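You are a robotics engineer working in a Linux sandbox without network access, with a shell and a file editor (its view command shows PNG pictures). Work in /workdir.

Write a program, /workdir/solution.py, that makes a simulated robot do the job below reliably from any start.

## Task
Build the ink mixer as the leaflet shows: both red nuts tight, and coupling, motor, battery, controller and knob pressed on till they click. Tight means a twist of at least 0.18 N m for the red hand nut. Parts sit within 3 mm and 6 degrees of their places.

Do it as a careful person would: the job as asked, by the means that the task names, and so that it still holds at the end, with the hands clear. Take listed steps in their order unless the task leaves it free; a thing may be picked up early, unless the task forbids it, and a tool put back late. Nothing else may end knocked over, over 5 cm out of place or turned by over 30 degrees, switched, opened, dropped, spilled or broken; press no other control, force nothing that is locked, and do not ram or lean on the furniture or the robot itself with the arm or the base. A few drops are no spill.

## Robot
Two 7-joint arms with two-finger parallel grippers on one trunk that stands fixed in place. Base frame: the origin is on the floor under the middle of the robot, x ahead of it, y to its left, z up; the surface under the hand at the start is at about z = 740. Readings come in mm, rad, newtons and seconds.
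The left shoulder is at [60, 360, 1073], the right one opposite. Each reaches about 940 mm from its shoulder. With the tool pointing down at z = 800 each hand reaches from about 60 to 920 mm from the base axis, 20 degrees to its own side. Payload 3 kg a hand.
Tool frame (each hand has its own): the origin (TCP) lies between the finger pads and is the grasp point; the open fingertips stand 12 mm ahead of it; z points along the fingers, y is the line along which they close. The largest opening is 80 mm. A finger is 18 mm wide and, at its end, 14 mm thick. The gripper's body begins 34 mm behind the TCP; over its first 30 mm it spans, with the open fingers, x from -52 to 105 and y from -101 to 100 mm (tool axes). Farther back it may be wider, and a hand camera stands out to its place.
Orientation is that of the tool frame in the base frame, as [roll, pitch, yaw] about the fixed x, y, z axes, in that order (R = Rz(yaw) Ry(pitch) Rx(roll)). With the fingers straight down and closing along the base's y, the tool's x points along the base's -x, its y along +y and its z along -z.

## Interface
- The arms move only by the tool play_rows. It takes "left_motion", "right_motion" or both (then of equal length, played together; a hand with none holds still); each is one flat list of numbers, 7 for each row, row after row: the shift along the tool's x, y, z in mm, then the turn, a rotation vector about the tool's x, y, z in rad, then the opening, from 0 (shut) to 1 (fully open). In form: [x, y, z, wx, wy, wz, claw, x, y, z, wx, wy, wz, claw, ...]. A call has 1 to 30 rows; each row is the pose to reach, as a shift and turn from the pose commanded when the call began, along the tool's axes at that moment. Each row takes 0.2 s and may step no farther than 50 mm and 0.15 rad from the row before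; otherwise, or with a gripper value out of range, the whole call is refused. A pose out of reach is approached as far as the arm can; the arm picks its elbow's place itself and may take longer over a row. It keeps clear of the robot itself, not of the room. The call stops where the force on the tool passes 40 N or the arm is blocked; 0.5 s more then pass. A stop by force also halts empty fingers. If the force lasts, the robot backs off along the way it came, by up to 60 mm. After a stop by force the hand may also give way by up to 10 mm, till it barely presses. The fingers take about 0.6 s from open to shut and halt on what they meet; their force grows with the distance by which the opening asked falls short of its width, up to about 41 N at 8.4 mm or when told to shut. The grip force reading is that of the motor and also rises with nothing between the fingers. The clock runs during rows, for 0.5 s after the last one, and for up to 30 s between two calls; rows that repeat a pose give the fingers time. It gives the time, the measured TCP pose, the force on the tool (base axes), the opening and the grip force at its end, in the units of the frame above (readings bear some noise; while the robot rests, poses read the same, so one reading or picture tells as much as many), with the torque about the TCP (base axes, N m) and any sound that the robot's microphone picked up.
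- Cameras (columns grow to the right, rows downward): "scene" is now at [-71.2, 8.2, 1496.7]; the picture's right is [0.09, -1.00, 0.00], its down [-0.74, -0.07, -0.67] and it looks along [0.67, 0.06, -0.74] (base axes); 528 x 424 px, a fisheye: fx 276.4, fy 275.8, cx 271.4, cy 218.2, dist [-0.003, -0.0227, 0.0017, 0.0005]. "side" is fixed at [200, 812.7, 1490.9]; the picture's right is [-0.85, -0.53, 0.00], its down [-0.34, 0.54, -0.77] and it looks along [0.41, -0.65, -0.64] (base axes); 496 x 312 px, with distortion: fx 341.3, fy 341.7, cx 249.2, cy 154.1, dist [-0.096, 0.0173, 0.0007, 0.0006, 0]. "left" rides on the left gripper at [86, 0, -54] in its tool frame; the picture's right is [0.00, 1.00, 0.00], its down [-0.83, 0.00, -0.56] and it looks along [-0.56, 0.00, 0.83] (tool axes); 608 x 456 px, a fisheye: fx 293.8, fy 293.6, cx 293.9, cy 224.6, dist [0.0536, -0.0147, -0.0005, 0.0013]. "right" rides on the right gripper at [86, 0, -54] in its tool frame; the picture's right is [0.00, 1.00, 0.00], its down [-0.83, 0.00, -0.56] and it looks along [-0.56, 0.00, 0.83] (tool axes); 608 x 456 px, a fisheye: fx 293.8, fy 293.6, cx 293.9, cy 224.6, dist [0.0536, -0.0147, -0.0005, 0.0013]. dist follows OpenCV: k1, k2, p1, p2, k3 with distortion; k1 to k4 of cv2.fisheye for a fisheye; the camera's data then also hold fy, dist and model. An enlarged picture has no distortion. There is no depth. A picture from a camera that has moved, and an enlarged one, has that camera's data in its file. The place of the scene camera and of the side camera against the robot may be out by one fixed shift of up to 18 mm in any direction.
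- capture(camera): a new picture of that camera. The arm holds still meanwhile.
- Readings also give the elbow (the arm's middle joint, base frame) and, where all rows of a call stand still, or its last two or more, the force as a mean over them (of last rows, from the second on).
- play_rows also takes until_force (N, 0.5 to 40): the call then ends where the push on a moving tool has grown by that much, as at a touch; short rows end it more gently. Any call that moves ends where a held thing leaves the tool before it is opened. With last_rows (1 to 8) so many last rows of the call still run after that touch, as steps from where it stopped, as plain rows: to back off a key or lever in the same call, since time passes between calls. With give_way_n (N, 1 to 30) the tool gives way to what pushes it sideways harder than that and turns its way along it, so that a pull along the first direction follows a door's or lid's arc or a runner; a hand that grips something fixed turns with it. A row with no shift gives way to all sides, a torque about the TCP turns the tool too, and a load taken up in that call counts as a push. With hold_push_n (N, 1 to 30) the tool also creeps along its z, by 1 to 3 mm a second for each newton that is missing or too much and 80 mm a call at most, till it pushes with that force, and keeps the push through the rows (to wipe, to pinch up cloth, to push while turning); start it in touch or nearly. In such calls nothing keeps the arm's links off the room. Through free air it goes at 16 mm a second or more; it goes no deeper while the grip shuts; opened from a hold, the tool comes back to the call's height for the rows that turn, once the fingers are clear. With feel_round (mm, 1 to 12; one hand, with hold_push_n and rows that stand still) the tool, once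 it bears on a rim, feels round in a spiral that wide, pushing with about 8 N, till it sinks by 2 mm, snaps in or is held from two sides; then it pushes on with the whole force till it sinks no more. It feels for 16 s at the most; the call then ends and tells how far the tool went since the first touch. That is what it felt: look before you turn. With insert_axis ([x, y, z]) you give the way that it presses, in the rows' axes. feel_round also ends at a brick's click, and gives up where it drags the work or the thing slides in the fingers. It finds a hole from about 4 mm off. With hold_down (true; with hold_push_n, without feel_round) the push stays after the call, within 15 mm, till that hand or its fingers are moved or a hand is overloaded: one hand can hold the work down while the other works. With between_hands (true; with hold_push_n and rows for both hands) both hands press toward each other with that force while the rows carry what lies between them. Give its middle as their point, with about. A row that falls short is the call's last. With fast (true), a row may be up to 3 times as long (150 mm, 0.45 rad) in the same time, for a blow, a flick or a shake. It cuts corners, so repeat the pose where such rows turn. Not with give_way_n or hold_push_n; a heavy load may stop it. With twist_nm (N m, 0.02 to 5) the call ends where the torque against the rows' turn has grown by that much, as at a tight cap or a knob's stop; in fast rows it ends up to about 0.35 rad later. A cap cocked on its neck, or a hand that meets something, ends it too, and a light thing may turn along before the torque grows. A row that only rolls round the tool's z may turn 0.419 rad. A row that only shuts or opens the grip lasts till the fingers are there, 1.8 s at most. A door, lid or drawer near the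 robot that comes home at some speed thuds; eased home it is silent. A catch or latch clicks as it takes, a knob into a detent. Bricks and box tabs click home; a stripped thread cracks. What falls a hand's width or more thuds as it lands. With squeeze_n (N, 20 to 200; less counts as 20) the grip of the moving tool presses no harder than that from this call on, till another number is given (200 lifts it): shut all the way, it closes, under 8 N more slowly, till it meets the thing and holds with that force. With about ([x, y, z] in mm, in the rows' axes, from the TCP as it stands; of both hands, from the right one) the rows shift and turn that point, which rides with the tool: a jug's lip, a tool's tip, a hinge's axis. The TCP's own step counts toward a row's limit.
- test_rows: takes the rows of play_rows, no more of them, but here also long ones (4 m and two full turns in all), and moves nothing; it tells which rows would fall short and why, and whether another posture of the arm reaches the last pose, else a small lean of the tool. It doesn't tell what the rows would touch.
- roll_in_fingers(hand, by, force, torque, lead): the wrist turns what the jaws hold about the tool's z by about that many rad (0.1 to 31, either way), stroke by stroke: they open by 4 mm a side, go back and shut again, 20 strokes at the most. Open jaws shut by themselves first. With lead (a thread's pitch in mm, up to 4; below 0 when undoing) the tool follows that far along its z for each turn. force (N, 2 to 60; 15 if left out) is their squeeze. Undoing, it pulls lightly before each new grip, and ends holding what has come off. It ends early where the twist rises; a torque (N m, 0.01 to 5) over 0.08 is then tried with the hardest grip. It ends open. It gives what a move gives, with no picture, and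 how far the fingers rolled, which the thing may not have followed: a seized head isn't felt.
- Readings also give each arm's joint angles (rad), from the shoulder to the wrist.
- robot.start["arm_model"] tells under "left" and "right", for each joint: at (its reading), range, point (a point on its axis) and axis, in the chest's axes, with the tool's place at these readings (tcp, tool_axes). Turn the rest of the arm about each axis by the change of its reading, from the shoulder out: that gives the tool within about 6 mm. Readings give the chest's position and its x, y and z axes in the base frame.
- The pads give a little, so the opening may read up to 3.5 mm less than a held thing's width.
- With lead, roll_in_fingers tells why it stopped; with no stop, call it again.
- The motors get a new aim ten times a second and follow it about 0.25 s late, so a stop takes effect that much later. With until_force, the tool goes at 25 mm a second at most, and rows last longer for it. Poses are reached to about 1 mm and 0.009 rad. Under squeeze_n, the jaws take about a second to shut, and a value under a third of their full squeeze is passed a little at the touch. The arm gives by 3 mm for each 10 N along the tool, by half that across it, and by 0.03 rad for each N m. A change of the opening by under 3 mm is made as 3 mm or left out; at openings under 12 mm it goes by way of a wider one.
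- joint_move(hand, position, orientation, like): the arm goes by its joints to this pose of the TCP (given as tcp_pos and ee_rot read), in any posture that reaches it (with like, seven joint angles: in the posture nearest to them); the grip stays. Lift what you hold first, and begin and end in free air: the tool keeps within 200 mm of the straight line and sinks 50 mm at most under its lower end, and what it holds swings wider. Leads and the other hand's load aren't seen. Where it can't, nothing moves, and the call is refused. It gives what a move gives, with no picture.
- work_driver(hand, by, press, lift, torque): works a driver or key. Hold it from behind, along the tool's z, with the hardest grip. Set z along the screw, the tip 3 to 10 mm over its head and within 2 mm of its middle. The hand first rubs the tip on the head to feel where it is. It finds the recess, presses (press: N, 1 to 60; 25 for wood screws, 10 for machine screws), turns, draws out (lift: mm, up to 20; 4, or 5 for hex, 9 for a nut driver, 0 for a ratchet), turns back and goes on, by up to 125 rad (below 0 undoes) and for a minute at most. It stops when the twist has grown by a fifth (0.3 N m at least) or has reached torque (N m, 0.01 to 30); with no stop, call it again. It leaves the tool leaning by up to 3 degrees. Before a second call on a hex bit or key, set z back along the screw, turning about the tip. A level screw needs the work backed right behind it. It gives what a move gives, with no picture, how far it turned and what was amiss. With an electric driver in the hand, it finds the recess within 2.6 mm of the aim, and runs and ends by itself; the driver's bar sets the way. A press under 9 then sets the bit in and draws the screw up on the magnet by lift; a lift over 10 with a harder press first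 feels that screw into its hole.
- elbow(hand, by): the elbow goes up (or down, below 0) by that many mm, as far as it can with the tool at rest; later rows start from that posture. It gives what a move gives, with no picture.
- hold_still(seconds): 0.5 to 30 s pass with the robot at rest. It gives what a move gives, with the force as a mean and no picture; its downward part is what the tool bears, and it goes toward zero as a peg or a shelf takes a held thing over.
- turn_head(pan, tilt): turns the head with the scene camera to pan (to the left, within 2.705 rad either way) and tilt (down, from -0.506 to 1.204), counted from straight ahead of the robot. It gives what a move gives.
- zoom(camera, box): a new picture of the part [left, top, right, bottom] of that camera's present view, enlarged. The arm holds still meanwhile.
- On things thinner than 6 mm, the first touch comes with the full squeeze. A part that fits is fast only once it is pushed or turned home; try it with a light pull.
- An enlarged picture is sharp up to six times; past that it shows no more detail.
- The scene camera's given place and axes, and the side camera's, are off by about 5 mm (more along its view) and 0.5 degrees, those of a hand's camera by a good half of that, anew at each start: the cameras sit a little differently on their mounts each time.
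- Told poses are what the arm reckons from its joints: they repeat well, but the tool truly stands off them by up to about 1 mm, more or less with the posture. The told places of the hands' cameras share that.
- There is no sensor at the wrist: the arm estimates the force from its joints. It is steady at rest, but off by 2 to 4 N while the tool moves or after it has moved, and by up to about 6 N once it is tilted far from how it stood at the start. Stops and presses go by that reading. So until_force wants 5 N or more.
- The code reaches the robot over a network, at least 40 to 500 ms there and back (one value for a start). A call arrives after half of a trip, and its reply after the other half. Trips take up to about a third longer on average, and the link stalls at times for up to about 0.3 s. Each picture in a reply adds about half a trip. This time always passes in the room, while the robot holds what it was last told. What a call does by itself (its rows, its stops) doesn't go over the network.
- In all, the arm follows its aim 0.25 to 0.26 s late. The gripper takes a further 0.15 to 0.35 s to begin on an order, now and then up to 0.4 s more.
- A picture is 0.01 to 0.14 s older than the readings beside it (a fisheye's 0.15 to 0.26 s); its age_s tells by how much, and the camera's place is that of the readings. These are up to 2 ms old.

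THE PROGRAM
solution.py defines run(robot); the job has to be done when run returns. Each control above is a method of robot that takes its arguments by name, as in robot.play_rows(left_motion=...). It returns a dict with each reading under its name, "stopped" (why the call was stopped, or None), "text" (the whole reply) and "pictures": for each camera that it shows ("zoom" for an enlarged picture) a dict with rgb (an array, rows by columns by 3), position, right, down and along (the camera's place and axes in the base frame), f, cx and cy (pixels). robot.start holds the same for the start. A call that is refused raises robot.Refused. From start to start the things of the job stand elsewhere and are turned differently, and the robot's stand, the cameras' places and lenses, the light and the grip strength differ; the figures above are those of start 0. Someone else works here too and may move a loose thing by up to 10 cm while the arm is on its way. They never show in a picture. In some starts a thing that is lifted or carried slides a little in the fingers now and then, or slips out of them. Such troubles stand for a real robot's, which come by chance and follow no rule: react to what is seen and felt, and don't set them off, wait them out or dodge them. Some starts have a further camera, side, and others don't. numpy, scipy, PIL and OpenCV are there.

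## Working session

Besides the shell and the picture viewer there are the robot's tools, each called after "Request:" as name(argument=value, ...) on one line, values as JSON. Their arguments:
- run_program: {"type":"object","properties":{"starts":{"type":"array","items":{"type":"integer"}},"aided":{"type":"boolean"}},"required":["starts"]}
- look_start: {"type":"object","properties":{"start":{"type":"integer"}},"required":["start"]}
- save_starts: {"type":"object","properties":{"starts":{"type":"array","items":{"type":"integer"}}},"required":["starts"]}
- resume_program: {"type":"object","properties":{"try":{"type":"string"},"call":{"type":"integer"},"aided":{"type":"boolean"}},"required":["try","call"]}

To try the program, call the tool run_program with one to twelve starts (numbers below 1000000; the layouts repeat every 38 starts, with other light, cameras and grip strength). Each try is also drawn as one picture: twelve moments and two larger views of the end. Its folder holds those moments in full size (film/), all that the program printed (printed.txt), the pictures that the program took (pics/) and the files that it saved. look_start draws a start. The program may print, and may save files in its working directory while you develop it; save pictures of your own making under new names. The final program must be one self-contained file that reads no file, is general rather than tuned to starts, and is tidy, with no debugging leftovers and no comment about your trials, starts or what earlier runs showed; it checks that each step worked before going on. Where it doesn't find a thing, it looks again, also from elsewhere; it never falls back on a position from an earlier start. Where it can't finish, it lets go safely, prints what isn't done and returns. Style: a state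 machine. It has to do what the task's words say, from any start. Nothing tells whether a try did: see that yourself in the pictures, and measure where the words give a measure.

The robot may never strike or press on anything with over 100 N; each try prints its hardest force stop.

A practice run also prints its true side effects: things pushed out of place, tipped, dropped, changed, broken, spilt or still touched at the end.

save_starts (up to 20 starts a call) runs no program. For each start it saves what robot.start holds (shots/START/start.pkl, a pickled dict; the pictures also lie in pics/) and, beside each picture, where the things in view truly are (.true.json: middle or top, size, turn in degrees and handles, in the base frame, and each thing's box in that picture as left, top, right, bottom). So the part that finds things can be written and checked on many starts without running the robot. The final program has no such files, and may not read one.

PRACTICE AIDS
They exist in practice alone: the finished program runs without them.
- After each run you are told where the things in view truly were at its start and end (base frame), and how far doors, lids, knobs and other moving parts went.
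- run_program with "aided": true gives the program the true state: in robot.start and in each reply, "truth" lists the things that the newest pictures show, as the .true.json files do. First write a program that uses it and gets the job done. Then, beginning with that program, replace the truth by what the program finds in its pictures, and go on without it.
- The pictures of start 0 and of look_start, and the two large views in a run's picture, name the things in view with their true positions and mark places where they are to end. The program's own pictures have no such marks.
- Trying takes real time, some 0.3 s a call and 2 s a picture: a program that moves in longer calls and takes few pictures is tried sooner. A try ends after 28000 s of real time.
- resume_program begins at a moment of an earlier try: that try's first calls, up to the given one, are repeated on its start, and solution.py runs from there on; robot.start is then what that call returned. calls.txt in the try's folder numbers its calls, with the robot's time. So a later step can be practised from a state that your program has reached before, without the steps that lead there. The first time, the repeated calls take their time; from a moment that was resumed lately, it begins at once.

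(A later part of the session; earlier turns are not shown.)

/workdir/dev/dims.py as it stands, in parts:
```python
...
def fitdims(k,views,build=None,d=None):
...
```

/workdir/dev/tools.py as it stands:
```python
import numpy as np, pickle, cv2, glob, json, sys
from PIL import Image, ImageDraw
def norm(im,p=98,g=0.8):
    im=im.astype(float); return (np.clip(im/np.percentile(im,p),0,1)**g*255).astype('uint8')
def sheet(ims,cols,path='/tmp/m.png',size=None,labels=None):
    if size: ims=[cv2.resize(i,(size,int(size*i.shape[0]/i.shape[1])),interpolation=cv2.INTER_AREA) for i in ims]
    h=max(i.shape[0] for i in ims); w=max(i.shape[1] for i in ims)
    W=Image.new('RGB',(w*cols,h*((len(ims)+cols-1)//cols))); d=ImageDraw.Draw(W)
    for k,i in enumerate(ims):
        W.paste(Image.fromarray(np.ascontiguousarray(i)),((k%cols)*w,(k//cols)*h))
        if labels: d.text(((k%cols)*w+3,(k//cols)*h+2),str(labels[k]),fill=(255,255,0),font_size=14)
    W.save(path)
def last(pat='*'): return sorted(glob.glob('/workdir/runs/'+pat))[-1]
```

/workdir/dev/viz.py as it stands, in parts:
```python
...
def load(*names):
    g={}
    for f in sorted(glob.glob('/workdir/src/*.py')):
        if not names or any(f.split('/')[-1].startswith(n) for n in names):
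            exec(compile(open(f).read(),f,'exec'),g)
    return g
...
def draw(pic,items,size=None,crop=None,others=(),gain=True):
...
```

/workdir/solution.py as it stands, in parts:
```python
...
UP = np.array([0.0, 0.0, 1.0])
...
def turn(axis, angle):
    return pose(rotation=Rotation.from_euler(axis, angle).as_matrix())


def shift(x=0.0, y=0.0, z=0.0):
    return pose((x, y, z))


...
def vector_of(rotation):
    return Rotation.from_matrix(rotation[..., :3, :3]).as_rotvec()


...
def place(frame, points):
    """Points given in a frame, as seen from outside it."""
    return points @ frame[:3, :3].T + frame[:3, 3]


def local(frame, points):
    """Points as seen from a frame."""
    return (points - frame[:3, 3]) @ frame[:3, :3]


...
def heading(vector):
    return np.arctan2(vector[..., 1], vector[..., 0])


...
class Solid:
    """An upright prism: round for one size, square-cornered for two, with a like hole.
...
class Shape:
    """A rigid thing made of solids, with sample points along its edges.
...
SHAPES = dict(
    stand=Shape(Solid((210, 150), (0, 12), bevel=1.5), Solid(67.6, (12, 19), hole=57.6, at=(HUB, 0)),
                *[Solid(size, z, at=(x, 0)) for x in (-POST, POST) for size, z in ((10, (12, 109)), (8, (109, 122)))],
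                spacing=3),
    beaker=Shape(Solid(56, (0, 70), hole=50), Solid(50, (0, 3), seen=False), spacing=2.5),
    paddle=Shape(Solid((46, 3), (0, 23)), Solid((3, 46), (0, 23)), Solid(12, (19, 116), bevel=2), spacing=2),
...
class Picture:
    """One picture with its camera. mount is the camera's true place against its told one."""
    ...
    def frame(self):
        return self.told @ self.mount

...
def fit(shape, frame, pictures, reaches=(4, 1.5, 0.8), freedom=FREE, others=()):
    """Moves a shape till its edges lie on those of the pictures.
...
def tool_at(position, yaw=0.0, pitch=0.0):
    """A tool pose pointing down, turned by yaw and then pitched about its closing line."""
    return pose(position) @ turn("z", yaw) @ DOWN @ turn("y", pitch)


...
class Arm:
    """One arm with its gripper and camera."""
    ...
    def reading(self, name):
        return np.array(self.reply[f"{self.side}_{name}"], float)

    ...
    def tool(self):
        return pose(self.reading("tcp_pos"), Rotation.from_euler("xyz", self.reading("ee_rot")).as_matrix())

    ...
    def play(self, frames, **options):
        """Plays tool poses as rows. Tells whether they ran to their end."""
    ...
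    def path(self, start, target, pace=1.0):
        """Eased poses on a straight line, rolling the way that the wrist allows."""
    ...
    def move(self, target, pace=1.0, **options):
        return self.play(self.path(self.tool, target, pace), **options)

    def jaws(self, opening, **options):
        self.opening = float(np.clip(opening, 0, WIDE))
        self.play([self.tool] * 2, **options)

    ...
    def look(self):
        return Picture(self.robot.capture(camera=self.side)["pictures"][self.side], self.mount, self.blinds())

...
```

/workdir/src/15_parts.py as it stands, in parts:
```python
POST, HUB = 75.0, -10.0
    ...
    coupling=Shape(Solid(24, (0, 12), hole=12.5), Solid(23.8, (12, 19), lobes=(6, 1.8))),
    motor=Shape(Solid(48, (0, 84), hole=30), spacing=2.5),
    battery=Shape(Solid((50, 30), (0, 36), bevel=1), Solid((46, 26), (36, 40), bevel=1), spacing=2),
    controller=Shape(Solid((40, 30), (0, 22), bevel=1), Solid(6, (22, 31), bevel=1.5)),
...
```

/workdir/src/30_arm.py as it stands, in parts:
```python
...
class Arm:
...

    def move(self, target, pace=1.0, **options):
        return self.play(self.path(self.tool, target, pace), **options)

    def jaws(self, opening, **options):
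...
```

Request:
run_program(starts=[0], aided=true)

```text
start 0: the program ran to its end; ended at 137 s after 75 calls; force stops 1, the hardest at 40 N; side effects: none; picture: runs/007_start0/film.png
truly, at the start (base frame, mm): mixer stand middle [709.0, 102.0, 801.0], turned -167.0 degrees; mixing beaker middle [799.0, 522.0, 783.0], turned 94.0 degrees; stirring paddle middle [684.0, 415.0, 806.0], turned -123.0 degrees; splash lid middle [867.0, 407.0, 756.0], turned 59.0 degrees; spacer tube middle [625.0, 567.0, 792.0], turned -34.0 degrees; spacer tube middle [676.0, 553.0, 792.0], turned -61.0 degrees; mixer bridge middle [805.0, -150.0, 756.0], turned -90.0 degrees; shaft bush middle [750.0, 426.0, 756.0], turned 81.0 degrees; red hand nut middle [564.0, -79.0, 757.0], turned 150.0 degrees; red hand nut middle [591.0, -243.0, 757.0], turned 105.0 degrees; drive coupling middle [578.0, 416.0, 757.0], turned 74.0 degrees; mixer motor middle [614.0, 288.0, 772.0], turned 84.0 degrees; battery pack middle [680.0, -69.0, 763.0], turned -170.0 degrees; speed controller middle [665.0, -123.0, 763.0], turned -176.0 degrees; speed knob middle [468.0, -173.0, 749.0], turned 24.0 degrees; mixer parts board middle [730.0, -175.0, 744.0], turned -90.0 degrees
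truly, at the end (base frame, mm): mixer stand middle [642.0, 99.0, 801.0], turned -170.0 degrees; mixing beaker middle [799.0, 522.0, 783.0], turned 94.0 degrees; stirring paddle middle [684.0, 415.0, 806.0], turned -123.0 degrees; splash lid middle [867.0, 407.0, 756.0], turned 59.0 degrees; spacer tube middle [625.0, 567.0, 792.0], turned -34.0 degrees; spacer tube middle [676.0, 553.0, 792.0], turned -61.0 degrees; mixer bridge middle [805.0, -150.0, 756.0], turned -90.0 degrees; shaft bush middle [750.0, 426.0, 756.0], turned 81.0 degrees; red hand nut middle [564.0, -79.0, 757.0], turned 150.0 degrees; red hand nut middle [591.0, -243.0, 757.0], turned 105.0 degrees; drive coupling middle [578.0, 416.0, 757.0], turned 74.0 degrees; mixer motor middle [614.0, 288.0, 772.0], turned 84.0 degrees; battery pack middle [680.0, -69.0, 763.0], turned -170.0 degrees; speed controller middle [665.0, -123.0, 763.0], turned -176.0 degrees; speed knob middle [468.0, -173.0, 749.0], turned 24.0 degrees; yellow t-shirt middle [475.0, -583.0, 772.0], its own corners (two of the hem, then the upper outer ends) [[470.0, -504.0, 741.0], [479.0, -576.0, 741.0], [376.0, -632.0, 741.0], [551.0, -528.0, 741.0]], the middle of its top edge [452.0, -667.0, 745.0], 21% lying open
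.8 2.1 0.1] [ 0.8 -0.3  1.2]
-3 [-2.7 -3.  -0.2] [ 1.5 -1.1  0.2]
24 [-23.8   1.  -70.3] None [-0.4  1.2  0.2] [ 0.16  0.2  -0.12]
time: 66.7
left_tcp_pos: [613.1, 79.5, 791.8]
left_ee_rot: [-3.142, -0.004, -2.922]
left_ft_force: [1.4, -0.3, 2.6]
left_moment: [0.16, 0.2, -0.12]
left_gripper_width: 19.8
left_gripper_force: 0.1
left_joint angles: [0.14, 0.677, 0.332, 1.916, -0.361, 0.609, 0.923]
left_elbow: [313.0, 297.0, 1269.8]
right_tcp_pos: [417.9, -428.2, 1080.7]
right_ee_rot: [3.138, -0.002, 3.136]
right_ft_force: [0.0, -1.4, 0.1]
right_moment: [0.26, 0.09, 0.05]
right_gripper_width: 80.1
right_gripper_force: 0.1
right_joint angles: [-0.353, -0.586, 0.148, 2.604, 0.093, 1.124, -0.264]
right_elbow: [-35.9, -312.0, 1380.9]
left joints allow a turn about the tool's z of: [4.887, -1.92]
chest position: [0.1, -0.1, 1073.0]
chest axes: [[1.0, 0.0, 0.0], [0.0, 1.0, 0.0], [0.0, 0.0, 1.0]]
head pan, tilt: [0.089, 0.84]
29 [-28.9  -0.5 -43.9] stopped in row 8 (left hand): the force on the tool changed by as much as was asked; the commanded pose now lies on the row's line, as far along as the tool got [-1.7  0.6  1.9] [ 0.13  0.16 -0.13]
36 [-36.2   0.5 -43.9] stopped in row 8 (left hand): the force on the tool changed by as much as was asked; the commanded pose now lies on the row's line, as far along as the tool got [-1.2 -0.6  1.2] [ 0.33  0.3  -0.09]
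46 [-46.3   0.2 -43.6] stopped in row 7 (left hand): the force on the tool changed by as much as was asked; the commanded pose now lies on the row's line, as far along as the tool got [0.5 0.3 2. ] [ 0.06  0.39 -0.18]
56 [-56.5  -0.2 -57.3] stopped in row 9 (left hand): the force on the tool changed by as much as was asked; the commanded pose now lies on the row's line, as far along as the tool got [-2.4 -0.5 -1.1] [ 0.13  0.11 -0.06]
None
None [0.73 0.32 1.3 ] [-1. -2.  1.]
time: 124.1
left_tcp_pos: [719.3, 104.2, 766.3]
left_ee_rot: [3.14, 0.002, 2.571]
left_ft_force: [1.9, -1.7, 4.3]
left_mean force: [1.27, -1.22, 3.65]
left_moment: [-0.11, 0.8, 0.19]
left_gripper_width: 65.5
left_gripper_force: 41.2
left_joint angles: [0.197, 0.923, 0.209, 1.492, -0.246, 0.75, -0.066]
left_elbow: [352.0, 284.3, 1199.1]
right_tcp_pos: [418.0, -428.3, 1080.6]
right_ee_rot: [3.138, -
weight [ 0.5   0.43 -1.2 ] 0.0 [ 0.16  0.33 -0.26]
stopped in row 1 (left hand): the force on the tool changed by as much as was asked; the commanded pose now lies on the row's line, as far along as the tool got [591.2  81.6 797.8] [ 0.8 -1.  -0.3]
```

```bash
cd /workdir; cat $(ls -d runs/* | tail -1)/printed.txt
```

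```text
left -1.3 [ 0.09  0.24 -0.27] [-2. -2. -2.] drift [-0.41  0.08  0.28] [ 0.12  0.42  0.18  1.76 -0.09  0.97 -0.97] [ 0.28  0.41 -0.    1.76 -0.    0.97 -1.02] 5.3 None
left -0.4 [-0.52 -0.85  0.43] [ 1. -2.  4.] drift [0.29 0.73 0.19] [ 0.29  0.31  0.09  1.92 -0.04  0.92  0.  ] [ 0.38  0.31  0.    1.92 -0.    0.92 -0.02] 2.8 None
left 0.6 [ 0.21  0.6  -0.17] [ 3.  5. -3.] drift [-0.01 -0.1   0.33] [ 0.49  0.42 -0.01  1.74  0.    0.98  1.08] [ 0.48  0.42  0.    1.75 -0.    0.98  1.08] 3.0 None
left -2.4 [ 0.1  -0.3  -0.07] [-4. -1. -2.] drift [-0.28  0.47  0.08] [-0.    0.73  0.41  1.3  -0.29  1.17 -1.98] [ 0.28  0.69  0.    1.3  -0.    1.15 -2.12] 6.3 None
right 0 [ 0.69  0.38 -1.54] [-4.  2.  1.] drift [-0.51  0.23 -0.37] [ 0.52  0.62  0.24  1.39 -0.15  1.16  0.78] [0.7  0.6  0.   1.39 0.   1.15 0.7 ] 24.0 None
right 0.7 [-0.18 -0.86  0.06] [ 1. -2.  2.] drift [-0.22  0.55 -0.33] [ 0.34  0.55  0.34  1.51 -0.19  1.11  0.01] [ 0.61  0.53  0.    1.51  0.    1.11 -0.09] 2.6 None
right 1.4 [-0.6   0.21  0.09] [ 2. -2.  3.] drift [-0.81  0.07 -0.2 ] [ 0.08  0.58  0.47  1.57 -0.16  0.95 -0.84] [ 0.44  0.53  0.03  1.57  0.13  0.95 -1.01] 2.7 None
skip 2.2 [20.40174934]
[[ -0.975   0.222  -0.    709.52 ]
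 [ -0.222  -0.975  -0.    102.363]
 [ -0.     -0.      1.    740.   ]
 [  0.      0.      0.      1.   ]] [(array([-0.74, -0.42,  1.36]), array([-7.5,  0.4, -0.9])), (array([-0.08, -1.09, -1.37]), array([-0.7, -1.3,  0.5]))]
[0.06 0.13 0.18] [ 2.2 -0.2  2. ] 0.74
[-0.33  0.6   0.49] [ 2.   3.1 -2.5] 0.74
[-0.02 -0.4   0.81] [-3.9  1.4 -2.5] 0.77
[-0.06  0.15  0.28] [ 3.2 -2.7  1. ] 0.74
[ 0.08 -0.13  0.74] [1.6 2.4 1.6] 0.79
[-0.57 -0.64  0.92] [-3.3  3.1  0.3] 0.75
[-0.43  0.57 -0.87] [ 2.7 -1.4 -1.5] 0.62
arrive [-0.18  0.91 -0.09] [-2.  3. -7.]
again [-0.18 -0.49 -0.09] [-2.  2.  2.]
again [-0.18 -0.39 -0.09] [-2.  2.  2.]
again [0.52 0.61 0.01] [-2. -9.  2.]
0.2 [-0.1  0.1 -0.1] [ 0.8 -0.5  1.1]
0.2 [0. 0. 0.] [ 0.8 -0.5  1.2]
0.2 [ 0.  -0.1  0. ] [ 0.8 -0.4  1.2]
0.5 [0.9 1.2 0. ] [ 1.1 -2.1 -0.2]
-0.5 [-0.6 -1.4 -0.2] [ 1.2 -0.4 -0.1]
-0.2 [0.  0.1 0.1] [ 1.2 -0.4 -0.1]
1 [0.8 1.1 0.1] [1.3 0.8 0.6]
-1 [-0.9 -0.9  0. ] [1.4 0.  1.1]
2 [1.8 2.1 0.1] [ 0.8 -0.3  1.2]
-3 [-2.7 -3.  -0.2] [ 1.5 -1.1  0.2]
24 [-23.8   1.  -70.3] None [-0.4  1.2  0.2] [ 0.16  0.2  -0.12]
time: 66.7
left_tcp_pos: [613.1, 79.5, 791.8]
left_ee_rot: [-3.142, -0.004, -2.922]
left_ft_force: [1.4, -0.3, 2.6]
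left_moment: [0.16, 0.2, -0.12]
left_gripper_width: 19.8
left_gripper_force: 0.1
left_joint angles: [0.14, 0.677, 0.332, 1.916, -0.361, 0.609, 0.923]
left_elbow: [313.0, 297.0, 1269.8]
right_tcp_pos: [417.9, -428.2, 1080.7]
right_ee_rot: [3.138, -0.002, 3.136]
right_ft_force: [0.0, -1.4, 0.1]
right_moment: [0.26, 0.09, 0.05]
right_gripper_width: 80.1
right_gripper_force: 0.1
right_joint angles: [-0.353, -0.586, 0.148, 2.604, 0.093, 1.124, -0.264]
right_elbow: [-35.9, -312.0, 1380.9]
left joints allow a turn about the tool's z of: [4.887, -1.92]
chest position: [0.1, -0.1, 1073.0]
chest axes: [[1.0, 0.0, 0.0], [0.0, 1.0, 0.0], [0.0, 0.0, 1.0]]
head pan, tilt: [0.089, 0.84]
29 [-28.9  -0.5 -43.9] stopped in row 8 (left hand): the force on the tool changed by as much as was asked; the commanded pose now lies on the row's line, as far along as the tool got [-1.7  0.6  1.9] [ 0.13  0.16 -0.13]
36 [-36.2   0.5 -43.9] stopped in row 8 (left hand): the force on the tool changed by as much as was asked; the commanded pose now lies on the row's line, as far along as the tool got [-1.2 -0.6  1.2] [ 0.33  0.3  -0.09]
46 [-46.3   0.2 -43.6] stopped in row 7 (left hand): the force on the tool changed by as much as was asked; the commanded pose now lies on the row's line, as far along as the tool got [0.5 0.3 2. ] [ 0.06  0.39 -0.18]
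56 [-56.5  -0.2 -57.3] stopped in row 9 (left hand): the force on the tool changed by as much as was asked; the commanded pose now lies on the row's line, as far along as the tool got [-2.4 -0.5 -1.1] [ 0.13  0.11 -0.06]
None
None [0.73 0.32 1.3 ] [-1. -2.  1.]
time: 124.1
left_tcp_pos: [719.3, 104.2, 766.3]
left_ee_rot: [3.14, 0.002, 2.571]
left_ft_force: [1.9, -1.7, 4.3]
left_mean force: [1.27, -1.22, 3.65]
left_moment: [-0.11, 0.8, 0.19]
left_gripper_width: 65.5
left_gripper_force: 41.2
left_joint angles: [0.197, 0.923, 0.209, 1.492, -0.246, 0.75, -0.066]
left_elbow: [352.0, 284.3, 1199.1]
right_tcp_pos: [418.0, -428.3, 1080.6]
right_ee_rot: [3.138, -
weight [ 0.5   0.43 -1.2 ] 0.0 [ 0.16  0.33 -0.26]
stopped in row 1 (left hand): the force on the tool changed by as much as was asked; the commanded pose now lies on the row's line, as far along as the tool got [591.2  81.6 797.8] [ 0.8 -1.  -0.3]
```

```bash
cd /workdir; cat > dev/e2.py <<'E'
import pickle
def truth(robot,name):
    return [t for t in robot.start['truth'] if name in t['name']]
def tframe(t,sh): return shift(*t['centre'])@turn('z',np.radians(t['yaw']))@shift(*-sh.centre)
def err(a,T):
    d=a.tool; return (d[:3,3]-T[:3,3]).round(2),(vector_of(d[:3,:3]@T[:3,:3].T)*1000).round(0)
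def run(robot):
    np.set_printoptions(suppress=True,linewidth=160)
    L,R=Arm(robot,'left'),Arm(robot,'right'); sh=SHAPES['stand']; S=shift(709.5,102.4,740)@turn('z',np.radians(-167.15))
    R.move(tool_at((420,-430,1080)))
    for T,n in ((tool_at((600,200,1020),1),0),(tool_at((500,100,1020),-1),0),(tool_at((600,200,1020),1),2),(tool_at((500,100,1020),-1),2)):
        L.play(L.path(L.tool,T)+[T]*n); print('settle',n,*err(L,T))
        for i in range(3): L.reply=robot.hold_still(seconds=.5); print('   ',*err(L,T))
    post=place(S,np.array([75.,0,122])); yaw=heading(S[:3,0])
    L.jaws(20)
    for x,y in ((-40,20),(-40,35),(-40,50),(-40,-35),(-40,-50),(-20,60),(0,80),(26,30),(86,0)):
        T=tool_at(post+UP*25,yaw+(np.pi if x<=0 else 0))@shift(-x,-y,0)
        L.move(shift(z=30)@T); L.move(shift(z=-45)@T)
        L.move(shift(z=-100)@T,pace=.3,until_force=7)
        print((x,y),local(L.tool,post).round(1),bool(L.reply['stopped']))
        L.move(shift(z=30)@T)
    def mean():
        L.reply=robot.hold_still(seconds=.5); return L.reading('mean force')
    L.jaws(40)
    T=tool_at(post-UP*28,yaw+np.pi/2); L.move(shift(z=60)@T); L.move(T,until_force=8); f0=mean(); L.jaws(0); print('grip',L.width,mean()-f0)
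    for i in range(5):
        L.move(shift(z=4)@L.tool); print('lift',L.tool[:3,3].round(1),(mean()-f0).round(1),L.reading('moment'),L.width)
    L.move(T); print((mean()-f0).round(1))
    for i in range(5):
        L.move(shift(*S[:3,0]*6)@L.tool); print('pull',L.tool[:3,3].round(1),(mean()-f0).round(1),L.reading('moment'),L.width)
    L.jaws(40); L.move(shift(z=150)@L.tool); L.look()
E
cat src/*.py dev/e2.py > solution.py; cat > dev/m2.py <<'E'
from dims import *
o=pickle.load(open('runs/007_start0/out.pkl','rb'))
def mk(d):
    p=Picture.__new__(Picture); p.__dict__.update(d); return p
ims=[];S=o['S'];sh=SHAPES['stand']
st=[mk(d) for d in o['stud']]
for p in st: ims.append(draw(p,[(sh,fit(sh,S,[p],freedom=(1,1,1,.002,.002,.002)).frame)]))
fitdims('stand',[(mk(d),S) for d in o['cal']])
for d in o['motor']: ims.append(norm(mk(d).rgb,99.5,.6))
ims.append(mk(o['held']).rgb)
sheet(ims,4,size=480)
E
python3 dev/m2.py
```

```text
stand {'t': 10.51, 'ro': 67.57, 'rz': 18.6, 'ri': 57.9, 'rx': -10.0, 'p0': -75.06, 'p1': 75.1, 'pd': 9.75, 'pz': 106.44, 'sd': 8.07, 'top': 119.26} [0.84, 0.77, 0.81, 0.77, 0.84, 0.79, 0.82]
```

Request:
run_program(starts=[0], aided=true)

```text
start 0: the program ran to its end; ended at 148 s after 85 calls; force stops 1, the hardest at 40 N; side effects: none; picture: runs/008_start0/film.png
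truly, at the start (base frame, mm): mixer stand middle [709.0, 102.0, 801.0], turned -167.0 degrees; mixing beaker middle [799.0, 522.0, 783.0], turned 94.0 degrees; stirring paddle middle [684.0, 415.0, 806.0], turned -123.0 degrees; splash lid middle [867.0, 407.0, 756.0], turned 59.0 degrees; spacer tube middle [625.0, 567.0, 792.0], turned -34.0 degrees; spacer tube middle [676.0, 553.0, 792.0], turned -61.0 degrees; mixer bridge middle [805.0, -150.0, 756.0], turned -90.0 degrees; shaft bush middle [750.0, 426.0, 756.0], turned 81.0 degrees; red hand nut middle [564.0, -79.0, 757.0], turned 150.0 degrees; red hand nut middle [591.0, -243.0, 757.0], turned 105.0 degrees; drive coupling middle [578.0, 416.0, 757.0], turned 74.0 degrees; mixer motor middle [614.0, 288.0, 772.0], turned 84.0 degrees; battery pack middle [680.0, -69.0, 763.0], turned -170.0 degrees; speed controller middle [665.0, -123.0, 763.0], turned -176.0 degrees; speed knob middle [468.0, -173.0, 749.0], turned 24.0 degrees; mixer parts board middle [730.0, -175.0, 744.0], turned -90.0 degrees
truly, at the end (base frame, mm): mixer stand middle [683.0, 97.0, 801.0], turned -168.0 degrees; mixing beaker middle [799.0, 522.0, 783.0], turned 94.0 degrees; stirring paddle middle [684.0, 415.0, 806.0], turned -123.0 degrees; splash lid middle [867.0, 407.0, 756.0], turned 59.0 degrees; spacer tube middle [625.0, 567.0, 792.0], turned -34.0 degrees; spacer tube middle [676.0, 553.0, 792.0], turned -61.0 degrees; mixer bridge middle [805.0, -150.0, 756.0], turned -90.0 degrees; shaft bush middle [750.0, 426.0, 756.0], turned 81.0 degrees; red hand nut middle [564.0, -79.0, 757.0], turned 150.0 degrees; red hand nut middle [591.0, -243.0, 757.0], turned 105.0 degrees; drive coupling middle [578.0, 416.0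, 757.0], turned 74.0 degrees; mixer motor middle [614.0, 288.0, 772.0], turned 84.0 degrees; battery pack middle [680.0, -69.0, 763.0], turned -170.0 degrees; speed controller middle [665.0, -123.0, 763.0], turned -176.0 degrees; speed knob middle [468.0, -173.0, 749.0], turned 24.0 degrees; yellow t-shirt middle [475.0, -583.0, 772.0], its own corners (two of the hem, then the upper outer ends) [[470.0, -504.0, 741.0], [479.0, -576.0, 741.0], [376.0, -632.0, 741.0], [551.0, -528.0, 741.0]], the middle of its top edge [452.0, -667.0, 745.0], 21% lying open
settle 0 [-0.3  0.6  0.2] [-1. -1.  4.]
    [0.1 0.4 0.1] [-1. -1. -0.]
    [0.1 0.4 0.1] [-3. -0. -0.]
    [0.1 0.4 0.1] [-3. -0. -0.]
settle 0 [ 0.  -0.7 -0.5] [ 6. -2. -4.]
    [ 0.2 -0.5 -0.6] [ 4. -1.  0.]
    [ 0.2 -0.5 -0.6] [ 4. -1.  0.]
    [ 0.2 -0.5 -0.6] [ 4. -1.  0.]
settle 2 [-0.4  0.3 -0.4] [-3.  1.  1.]
    [-0.4  0.3 -0.4] [-3.  1. -1.]
    [-0.4  0.2 -0.4] [-3.  1. -1.]
    [-0.4  0.2 -0.4] [-3.  1. -1.]
settle 2 [ 0.5 -0.5  0.2] [ 1. -1.  1.]
    [ 0.5 -0.4  0.2] [ 1. -1.  3.]
    [ 0.5 -0.4  0.2] [ 1. -1.  3.]
    [ 0.5 -0.4  0.2] [ 1. -1.  3.]
(-40, 20) [-40.2  20.8 -75.6] False
(-40, 35) [-40.5  35.3 -74.9] False
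(-40, 50) [-40.   50.3 -75. ] False
(-40, -35) [-40.4 -35.4 -74.2] False
(-40, -50) [-40.  -49.8 -74.9] False
(-20, 60) [-19.2  60.1 -33.7] True
(0, 80) [  0.5  80.5 -33.2] True
(26, 30) [ 25.9  29.4 -74.5] False
(86, 0) [ 85.6   0.5 -53. ] True
grip 9.9 [ 1.15 -0.79 -0.75]
lift [635.8  85.7 834.6] [ 4.1 -2.4 -9. ] [-0.08  0.3  -0.09] 9.9
lift [634.9  86.8 834.6] [  0.3   0.2 -18.5] [0.12 0.48 0.03] 9.9
lift [635.9  86.3 838.9] [  3.   -0.4 -22.9] [ 0.17  0.93 -0.04] 9.9
lift [635.7  86.5 842.8] [  0.9   0.6 -22.3] [ 0.05  1.04 -0.11] 10.1
lift [635.9  85.3 847.7] [  2.1  -0.7 -24.1] [-0.11  1.25 -0.13] 10.7
[ -5.7  -0.9 -16.1]
pull [632.3  86.2 835.3] [  3.6   0.4 -19.8] [ 0.13  0.94 -0.2 ] 9.9
pull [627.   84.6 835.5] [  3.5   0.6 -19.8] [ 0.06  0.74 -0.08] 9.9
pull [621.9  83.3 835.7] [  6.2   2.7 -18.5] [ 0.06  0.91 -0.04] 9.9
pull [615.   81.9 835.8] [  6.8   2.7 -18.1] [-0.29  1.05 -0.09] 9.9
pull [610.3  80.2 836. ] [  6.1   3.5 -16.9] [-0.19  1.14 -0.11] 9.9
```

```bash
cd /workdir; cat $(ls -d runs/* | tail -1)/printed.txt | head -18
```

```text
settle 0 [-0.3  0.6  0.2] [-1. -1.  4.]
    [0.1 0.4 0.1] [-1. -1. -0.]
    [0.1 0.4 0.1] [-3. -0. -0.]
    [0.1 0.4 0.1] [-3. -0. -0.]
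settle 0 [ 0.  -0.7 -0.5] [ 6. -2. -4.]
    [ 0.2 -0.5 -0.6] [ 4. -1.  0.]
    [ 0.2 -0.5 -0.6] [ 4. -1.  0.]
    [ 0.2 -0.5 -0.6] [ 4. -1.  0.]
settle 2 [-0.4  0.3 -0.4] [-3.  1.  1.]
    [-0.4  0.3 -0.4] [-3.  1. -1.]
    [-0.4  0.2 -0.4] [-3.  1. -1.]
    [-0.4  0.2 -0.4] [-3.  1. -1.]
settle 2 [ 0.5 -0.5  0.2] [ 1. -1.  1.]
    [ 0.5 -0.4  0.2] [ 1. -1.  3.]
    [ 0.5 -0.4  0.2] [ 1. -1.  3.]
    [ 0.5 -0.4  0.2] [ 1. -1.  3.]
(-40, 20) [-40.2  20.8 -75.6] False
(-40, 35) [-40.5  35.3 -74.9] False
```

View /tmp/m.png

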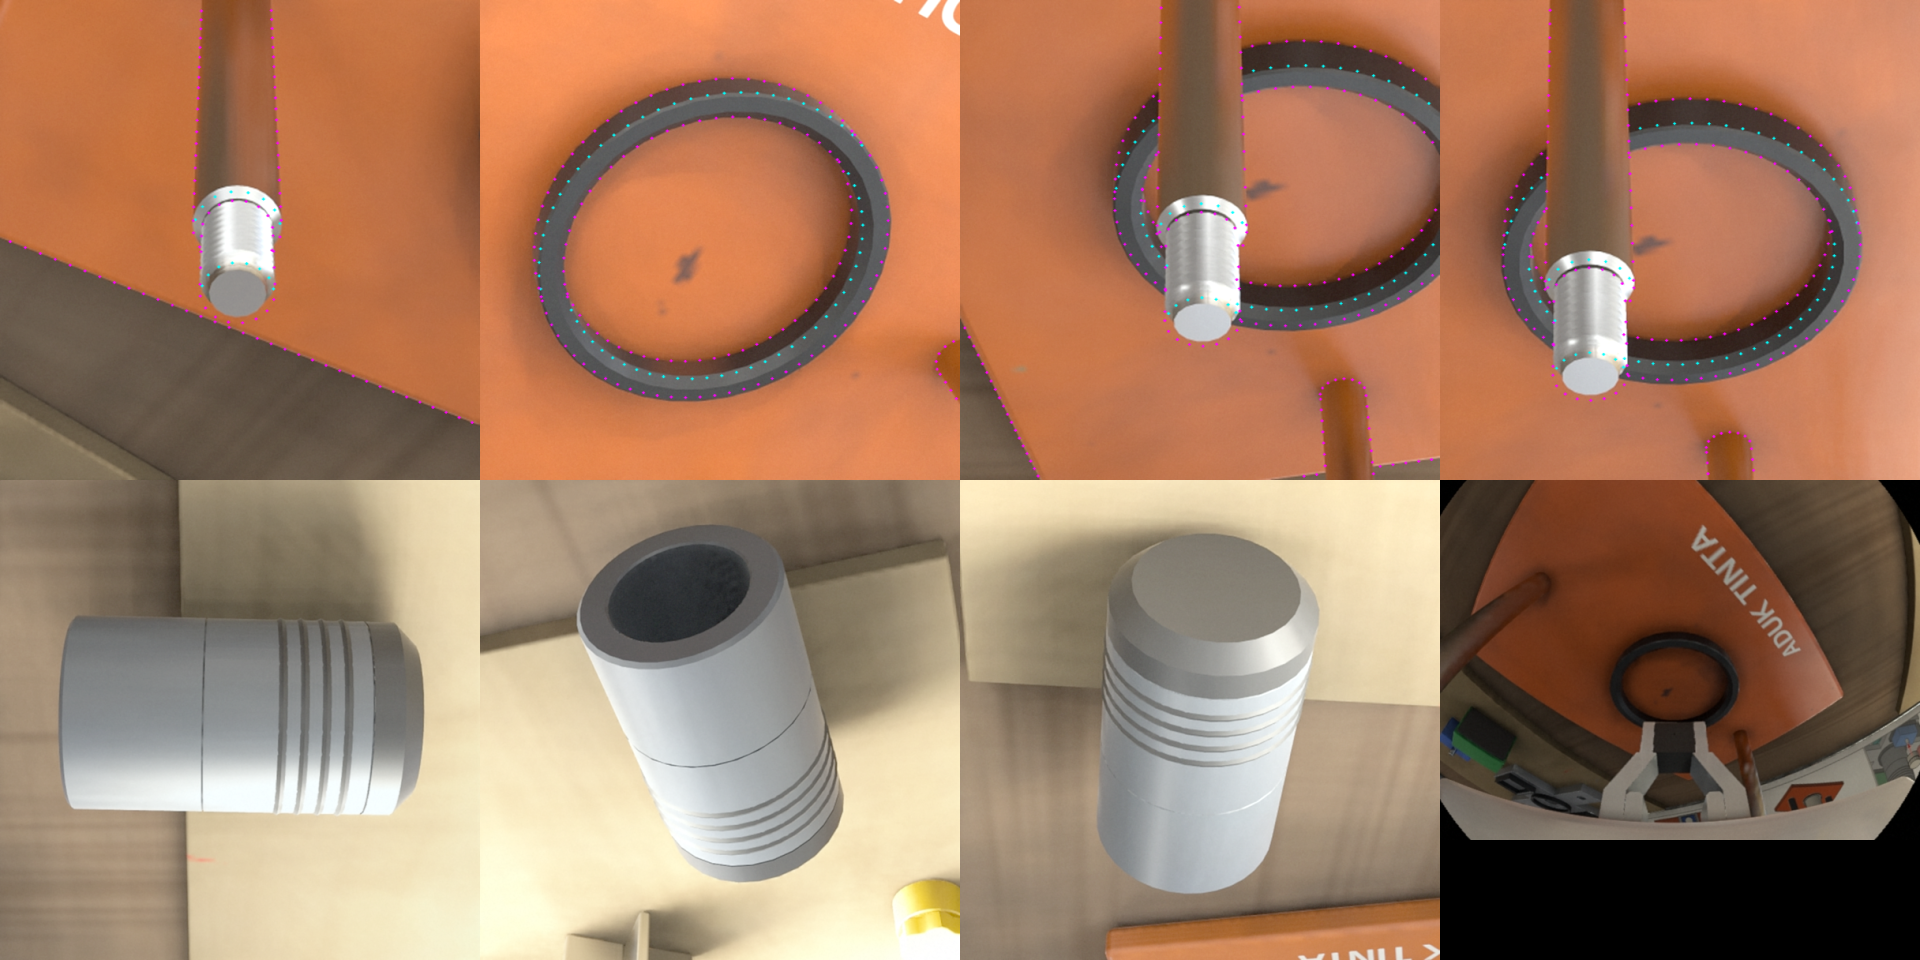

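```bash
cd /workdir
grep -n "stop" runs/008_start0/calls.txt | head; python3 - <<'E'
s=open('src/15_parts.py').read()
a=s.index('    stand=');b=s.index('    beaker=')
s=s[:a]+'''    stand=Shape(Solid((210, 150), (1.5, 12.5), bevel=1), Solid(67.6, (12.5, 20.5), hole=57.8, at=(HUB, 0)),
                *[Solid(size, z, at=(x, 0), bevel=bevel) for x in (-POST, POST)
                  for size, z, bevel in ((9.8, (12.5, 108.5), 1), (8, (108.5, 122.3), 2))], spacing=3),
'''+s[b:]
s=s.replace("    motor=Shape(Solid(48, (0, 84), hole=30), spacing=2.5),\n","""    motor=Shape(Solid(48, (0, 32), hole=34, bevel=1), Solid(46, (32, 79), seen=False), Solid(38, (79, 84)),
                *[Solid(48, z) for z in ((32, 50), (52, 55.5), (57.5, 61), (63, 66.5), (68.5, 79))], spacing=2.5),
""")
open('src/15_parts.py','w').write(s)
E
cat > dev/m3.py <<'E'
from dims import *
o=pickle.load(open('runs/007_start0/out.pkl','rb'))
def mk(d):
    p=Picture.__new__(Picture); p.__dict__.update(d); return p
ps=[mk(d) for d in o['motor']]; sh=SHAPES['motor']
c=[shift(614,288,772)@turn('z',np.radians(84+a))@turn('y',np.pi/2)@shift(z=-42) for a in (0,90,180,270)]
fs=[fit(sh,x,ps,reaches=(6,3,1.5,.8)) for x in c]; print([(round(f.share,2),round(f.evidence)) for f in fs])
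f=max(fs,key=lambda f:f.evidence); print(f.frame.round(2))
b=lambda d:Shape(Solid(48,(0,32),hole=d['i'],bevel=1),Solid(46,(32,79),seen=False),Solid(d['t'],(d['c'],84)),*[Solid(48,z) for z in [(32,d['g0']-d['w']/2)]+[(d['g0']+k*d['p']+d['w']/2,d['g0']+(k+1)*d['p']-d['w']/2) for k in range(3)]+[(d['g0']+3*d['p']+d['w']/2,d['c'])]],spacing=2)
sh,frs=fitdims('motor',[(p,f.frame) for p in ps],b,dict(i=34,t=38,c=79,g0=51,w=2,p=5.3))
sheet([draw(p,[(sh,x)]) for p,x in zip(ps,frs)],3,size=500)
E
python3 dev/m3.py
python3 - <<'E'
s=open('/workdir/src/30_arm.py').read()
s=s.replace('''    def move(self, target, pace=1.0, **options):
        return self.play(self.path(self.tool, target, pace), **options)
''','''    def move(self, target, pace=1.0, rest=0, **options):
        return self.play(self.path(self.tool, target, pace) + [target] * rest, **options)
''')
open('/workdir/src/30_arm.py','w').write(s)
E
cat > dev/e3.py <<'E'
import pickle
def run(robot):
    L,R=Arm(robot,'left'),Arm(robot,'right'); out=[]
    R.move(tool_at((430,-430,1080)))
    for a,b,views in ((L,R,[((520,230),0,.25),((520,560),0,.25),((700,520),-1.3,.2),((720,250),-2.4,0.0)]),(R,L,[((520,-330),0,.25),((520,-40),0,.25),((720,-150),2.0,0)])):
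        if a is R: b.move(tool_at((430,430,1080)))
        for (x,y),yaw,pitch in views:
            T=tool_at((x,y,960),yaw,pitch); a.move(T,rest=2)
            d=robot.capture(camera=a.side); out.append((a.side,d['pictures'][a.side],a.tool,a.width))
    pickle.dump(out,open('out.pkl','wb'))
E
cat src/*.py dev/e3.py > solution.py
```

```text
[(np.float64(0.66), 517), (np.float64(0.15), -455), (np.float64(0.32), -161), (np.float64(0.11), -560)]
[[ 0.0000e+00 -1.0000e+00  2.0000e-02  6.1314e+02]
 [ 2.0000e-02  2.0000e-02  1.0000e+00  2.4685e+02]
 [-1.0000e+00 -0.0000e+00  2.0000e-02  7.7003e+02]
 [ 0.0000e+00  0.0000e+00  0.0000e+00  1.0000e+00]]
motor {'i': 32.38, 't': 37.74, 'c': 78.93, 'g0': 50.22, 'w': -0.07, 'p': 5.32} [0.89, 0.89, 0.78]
```

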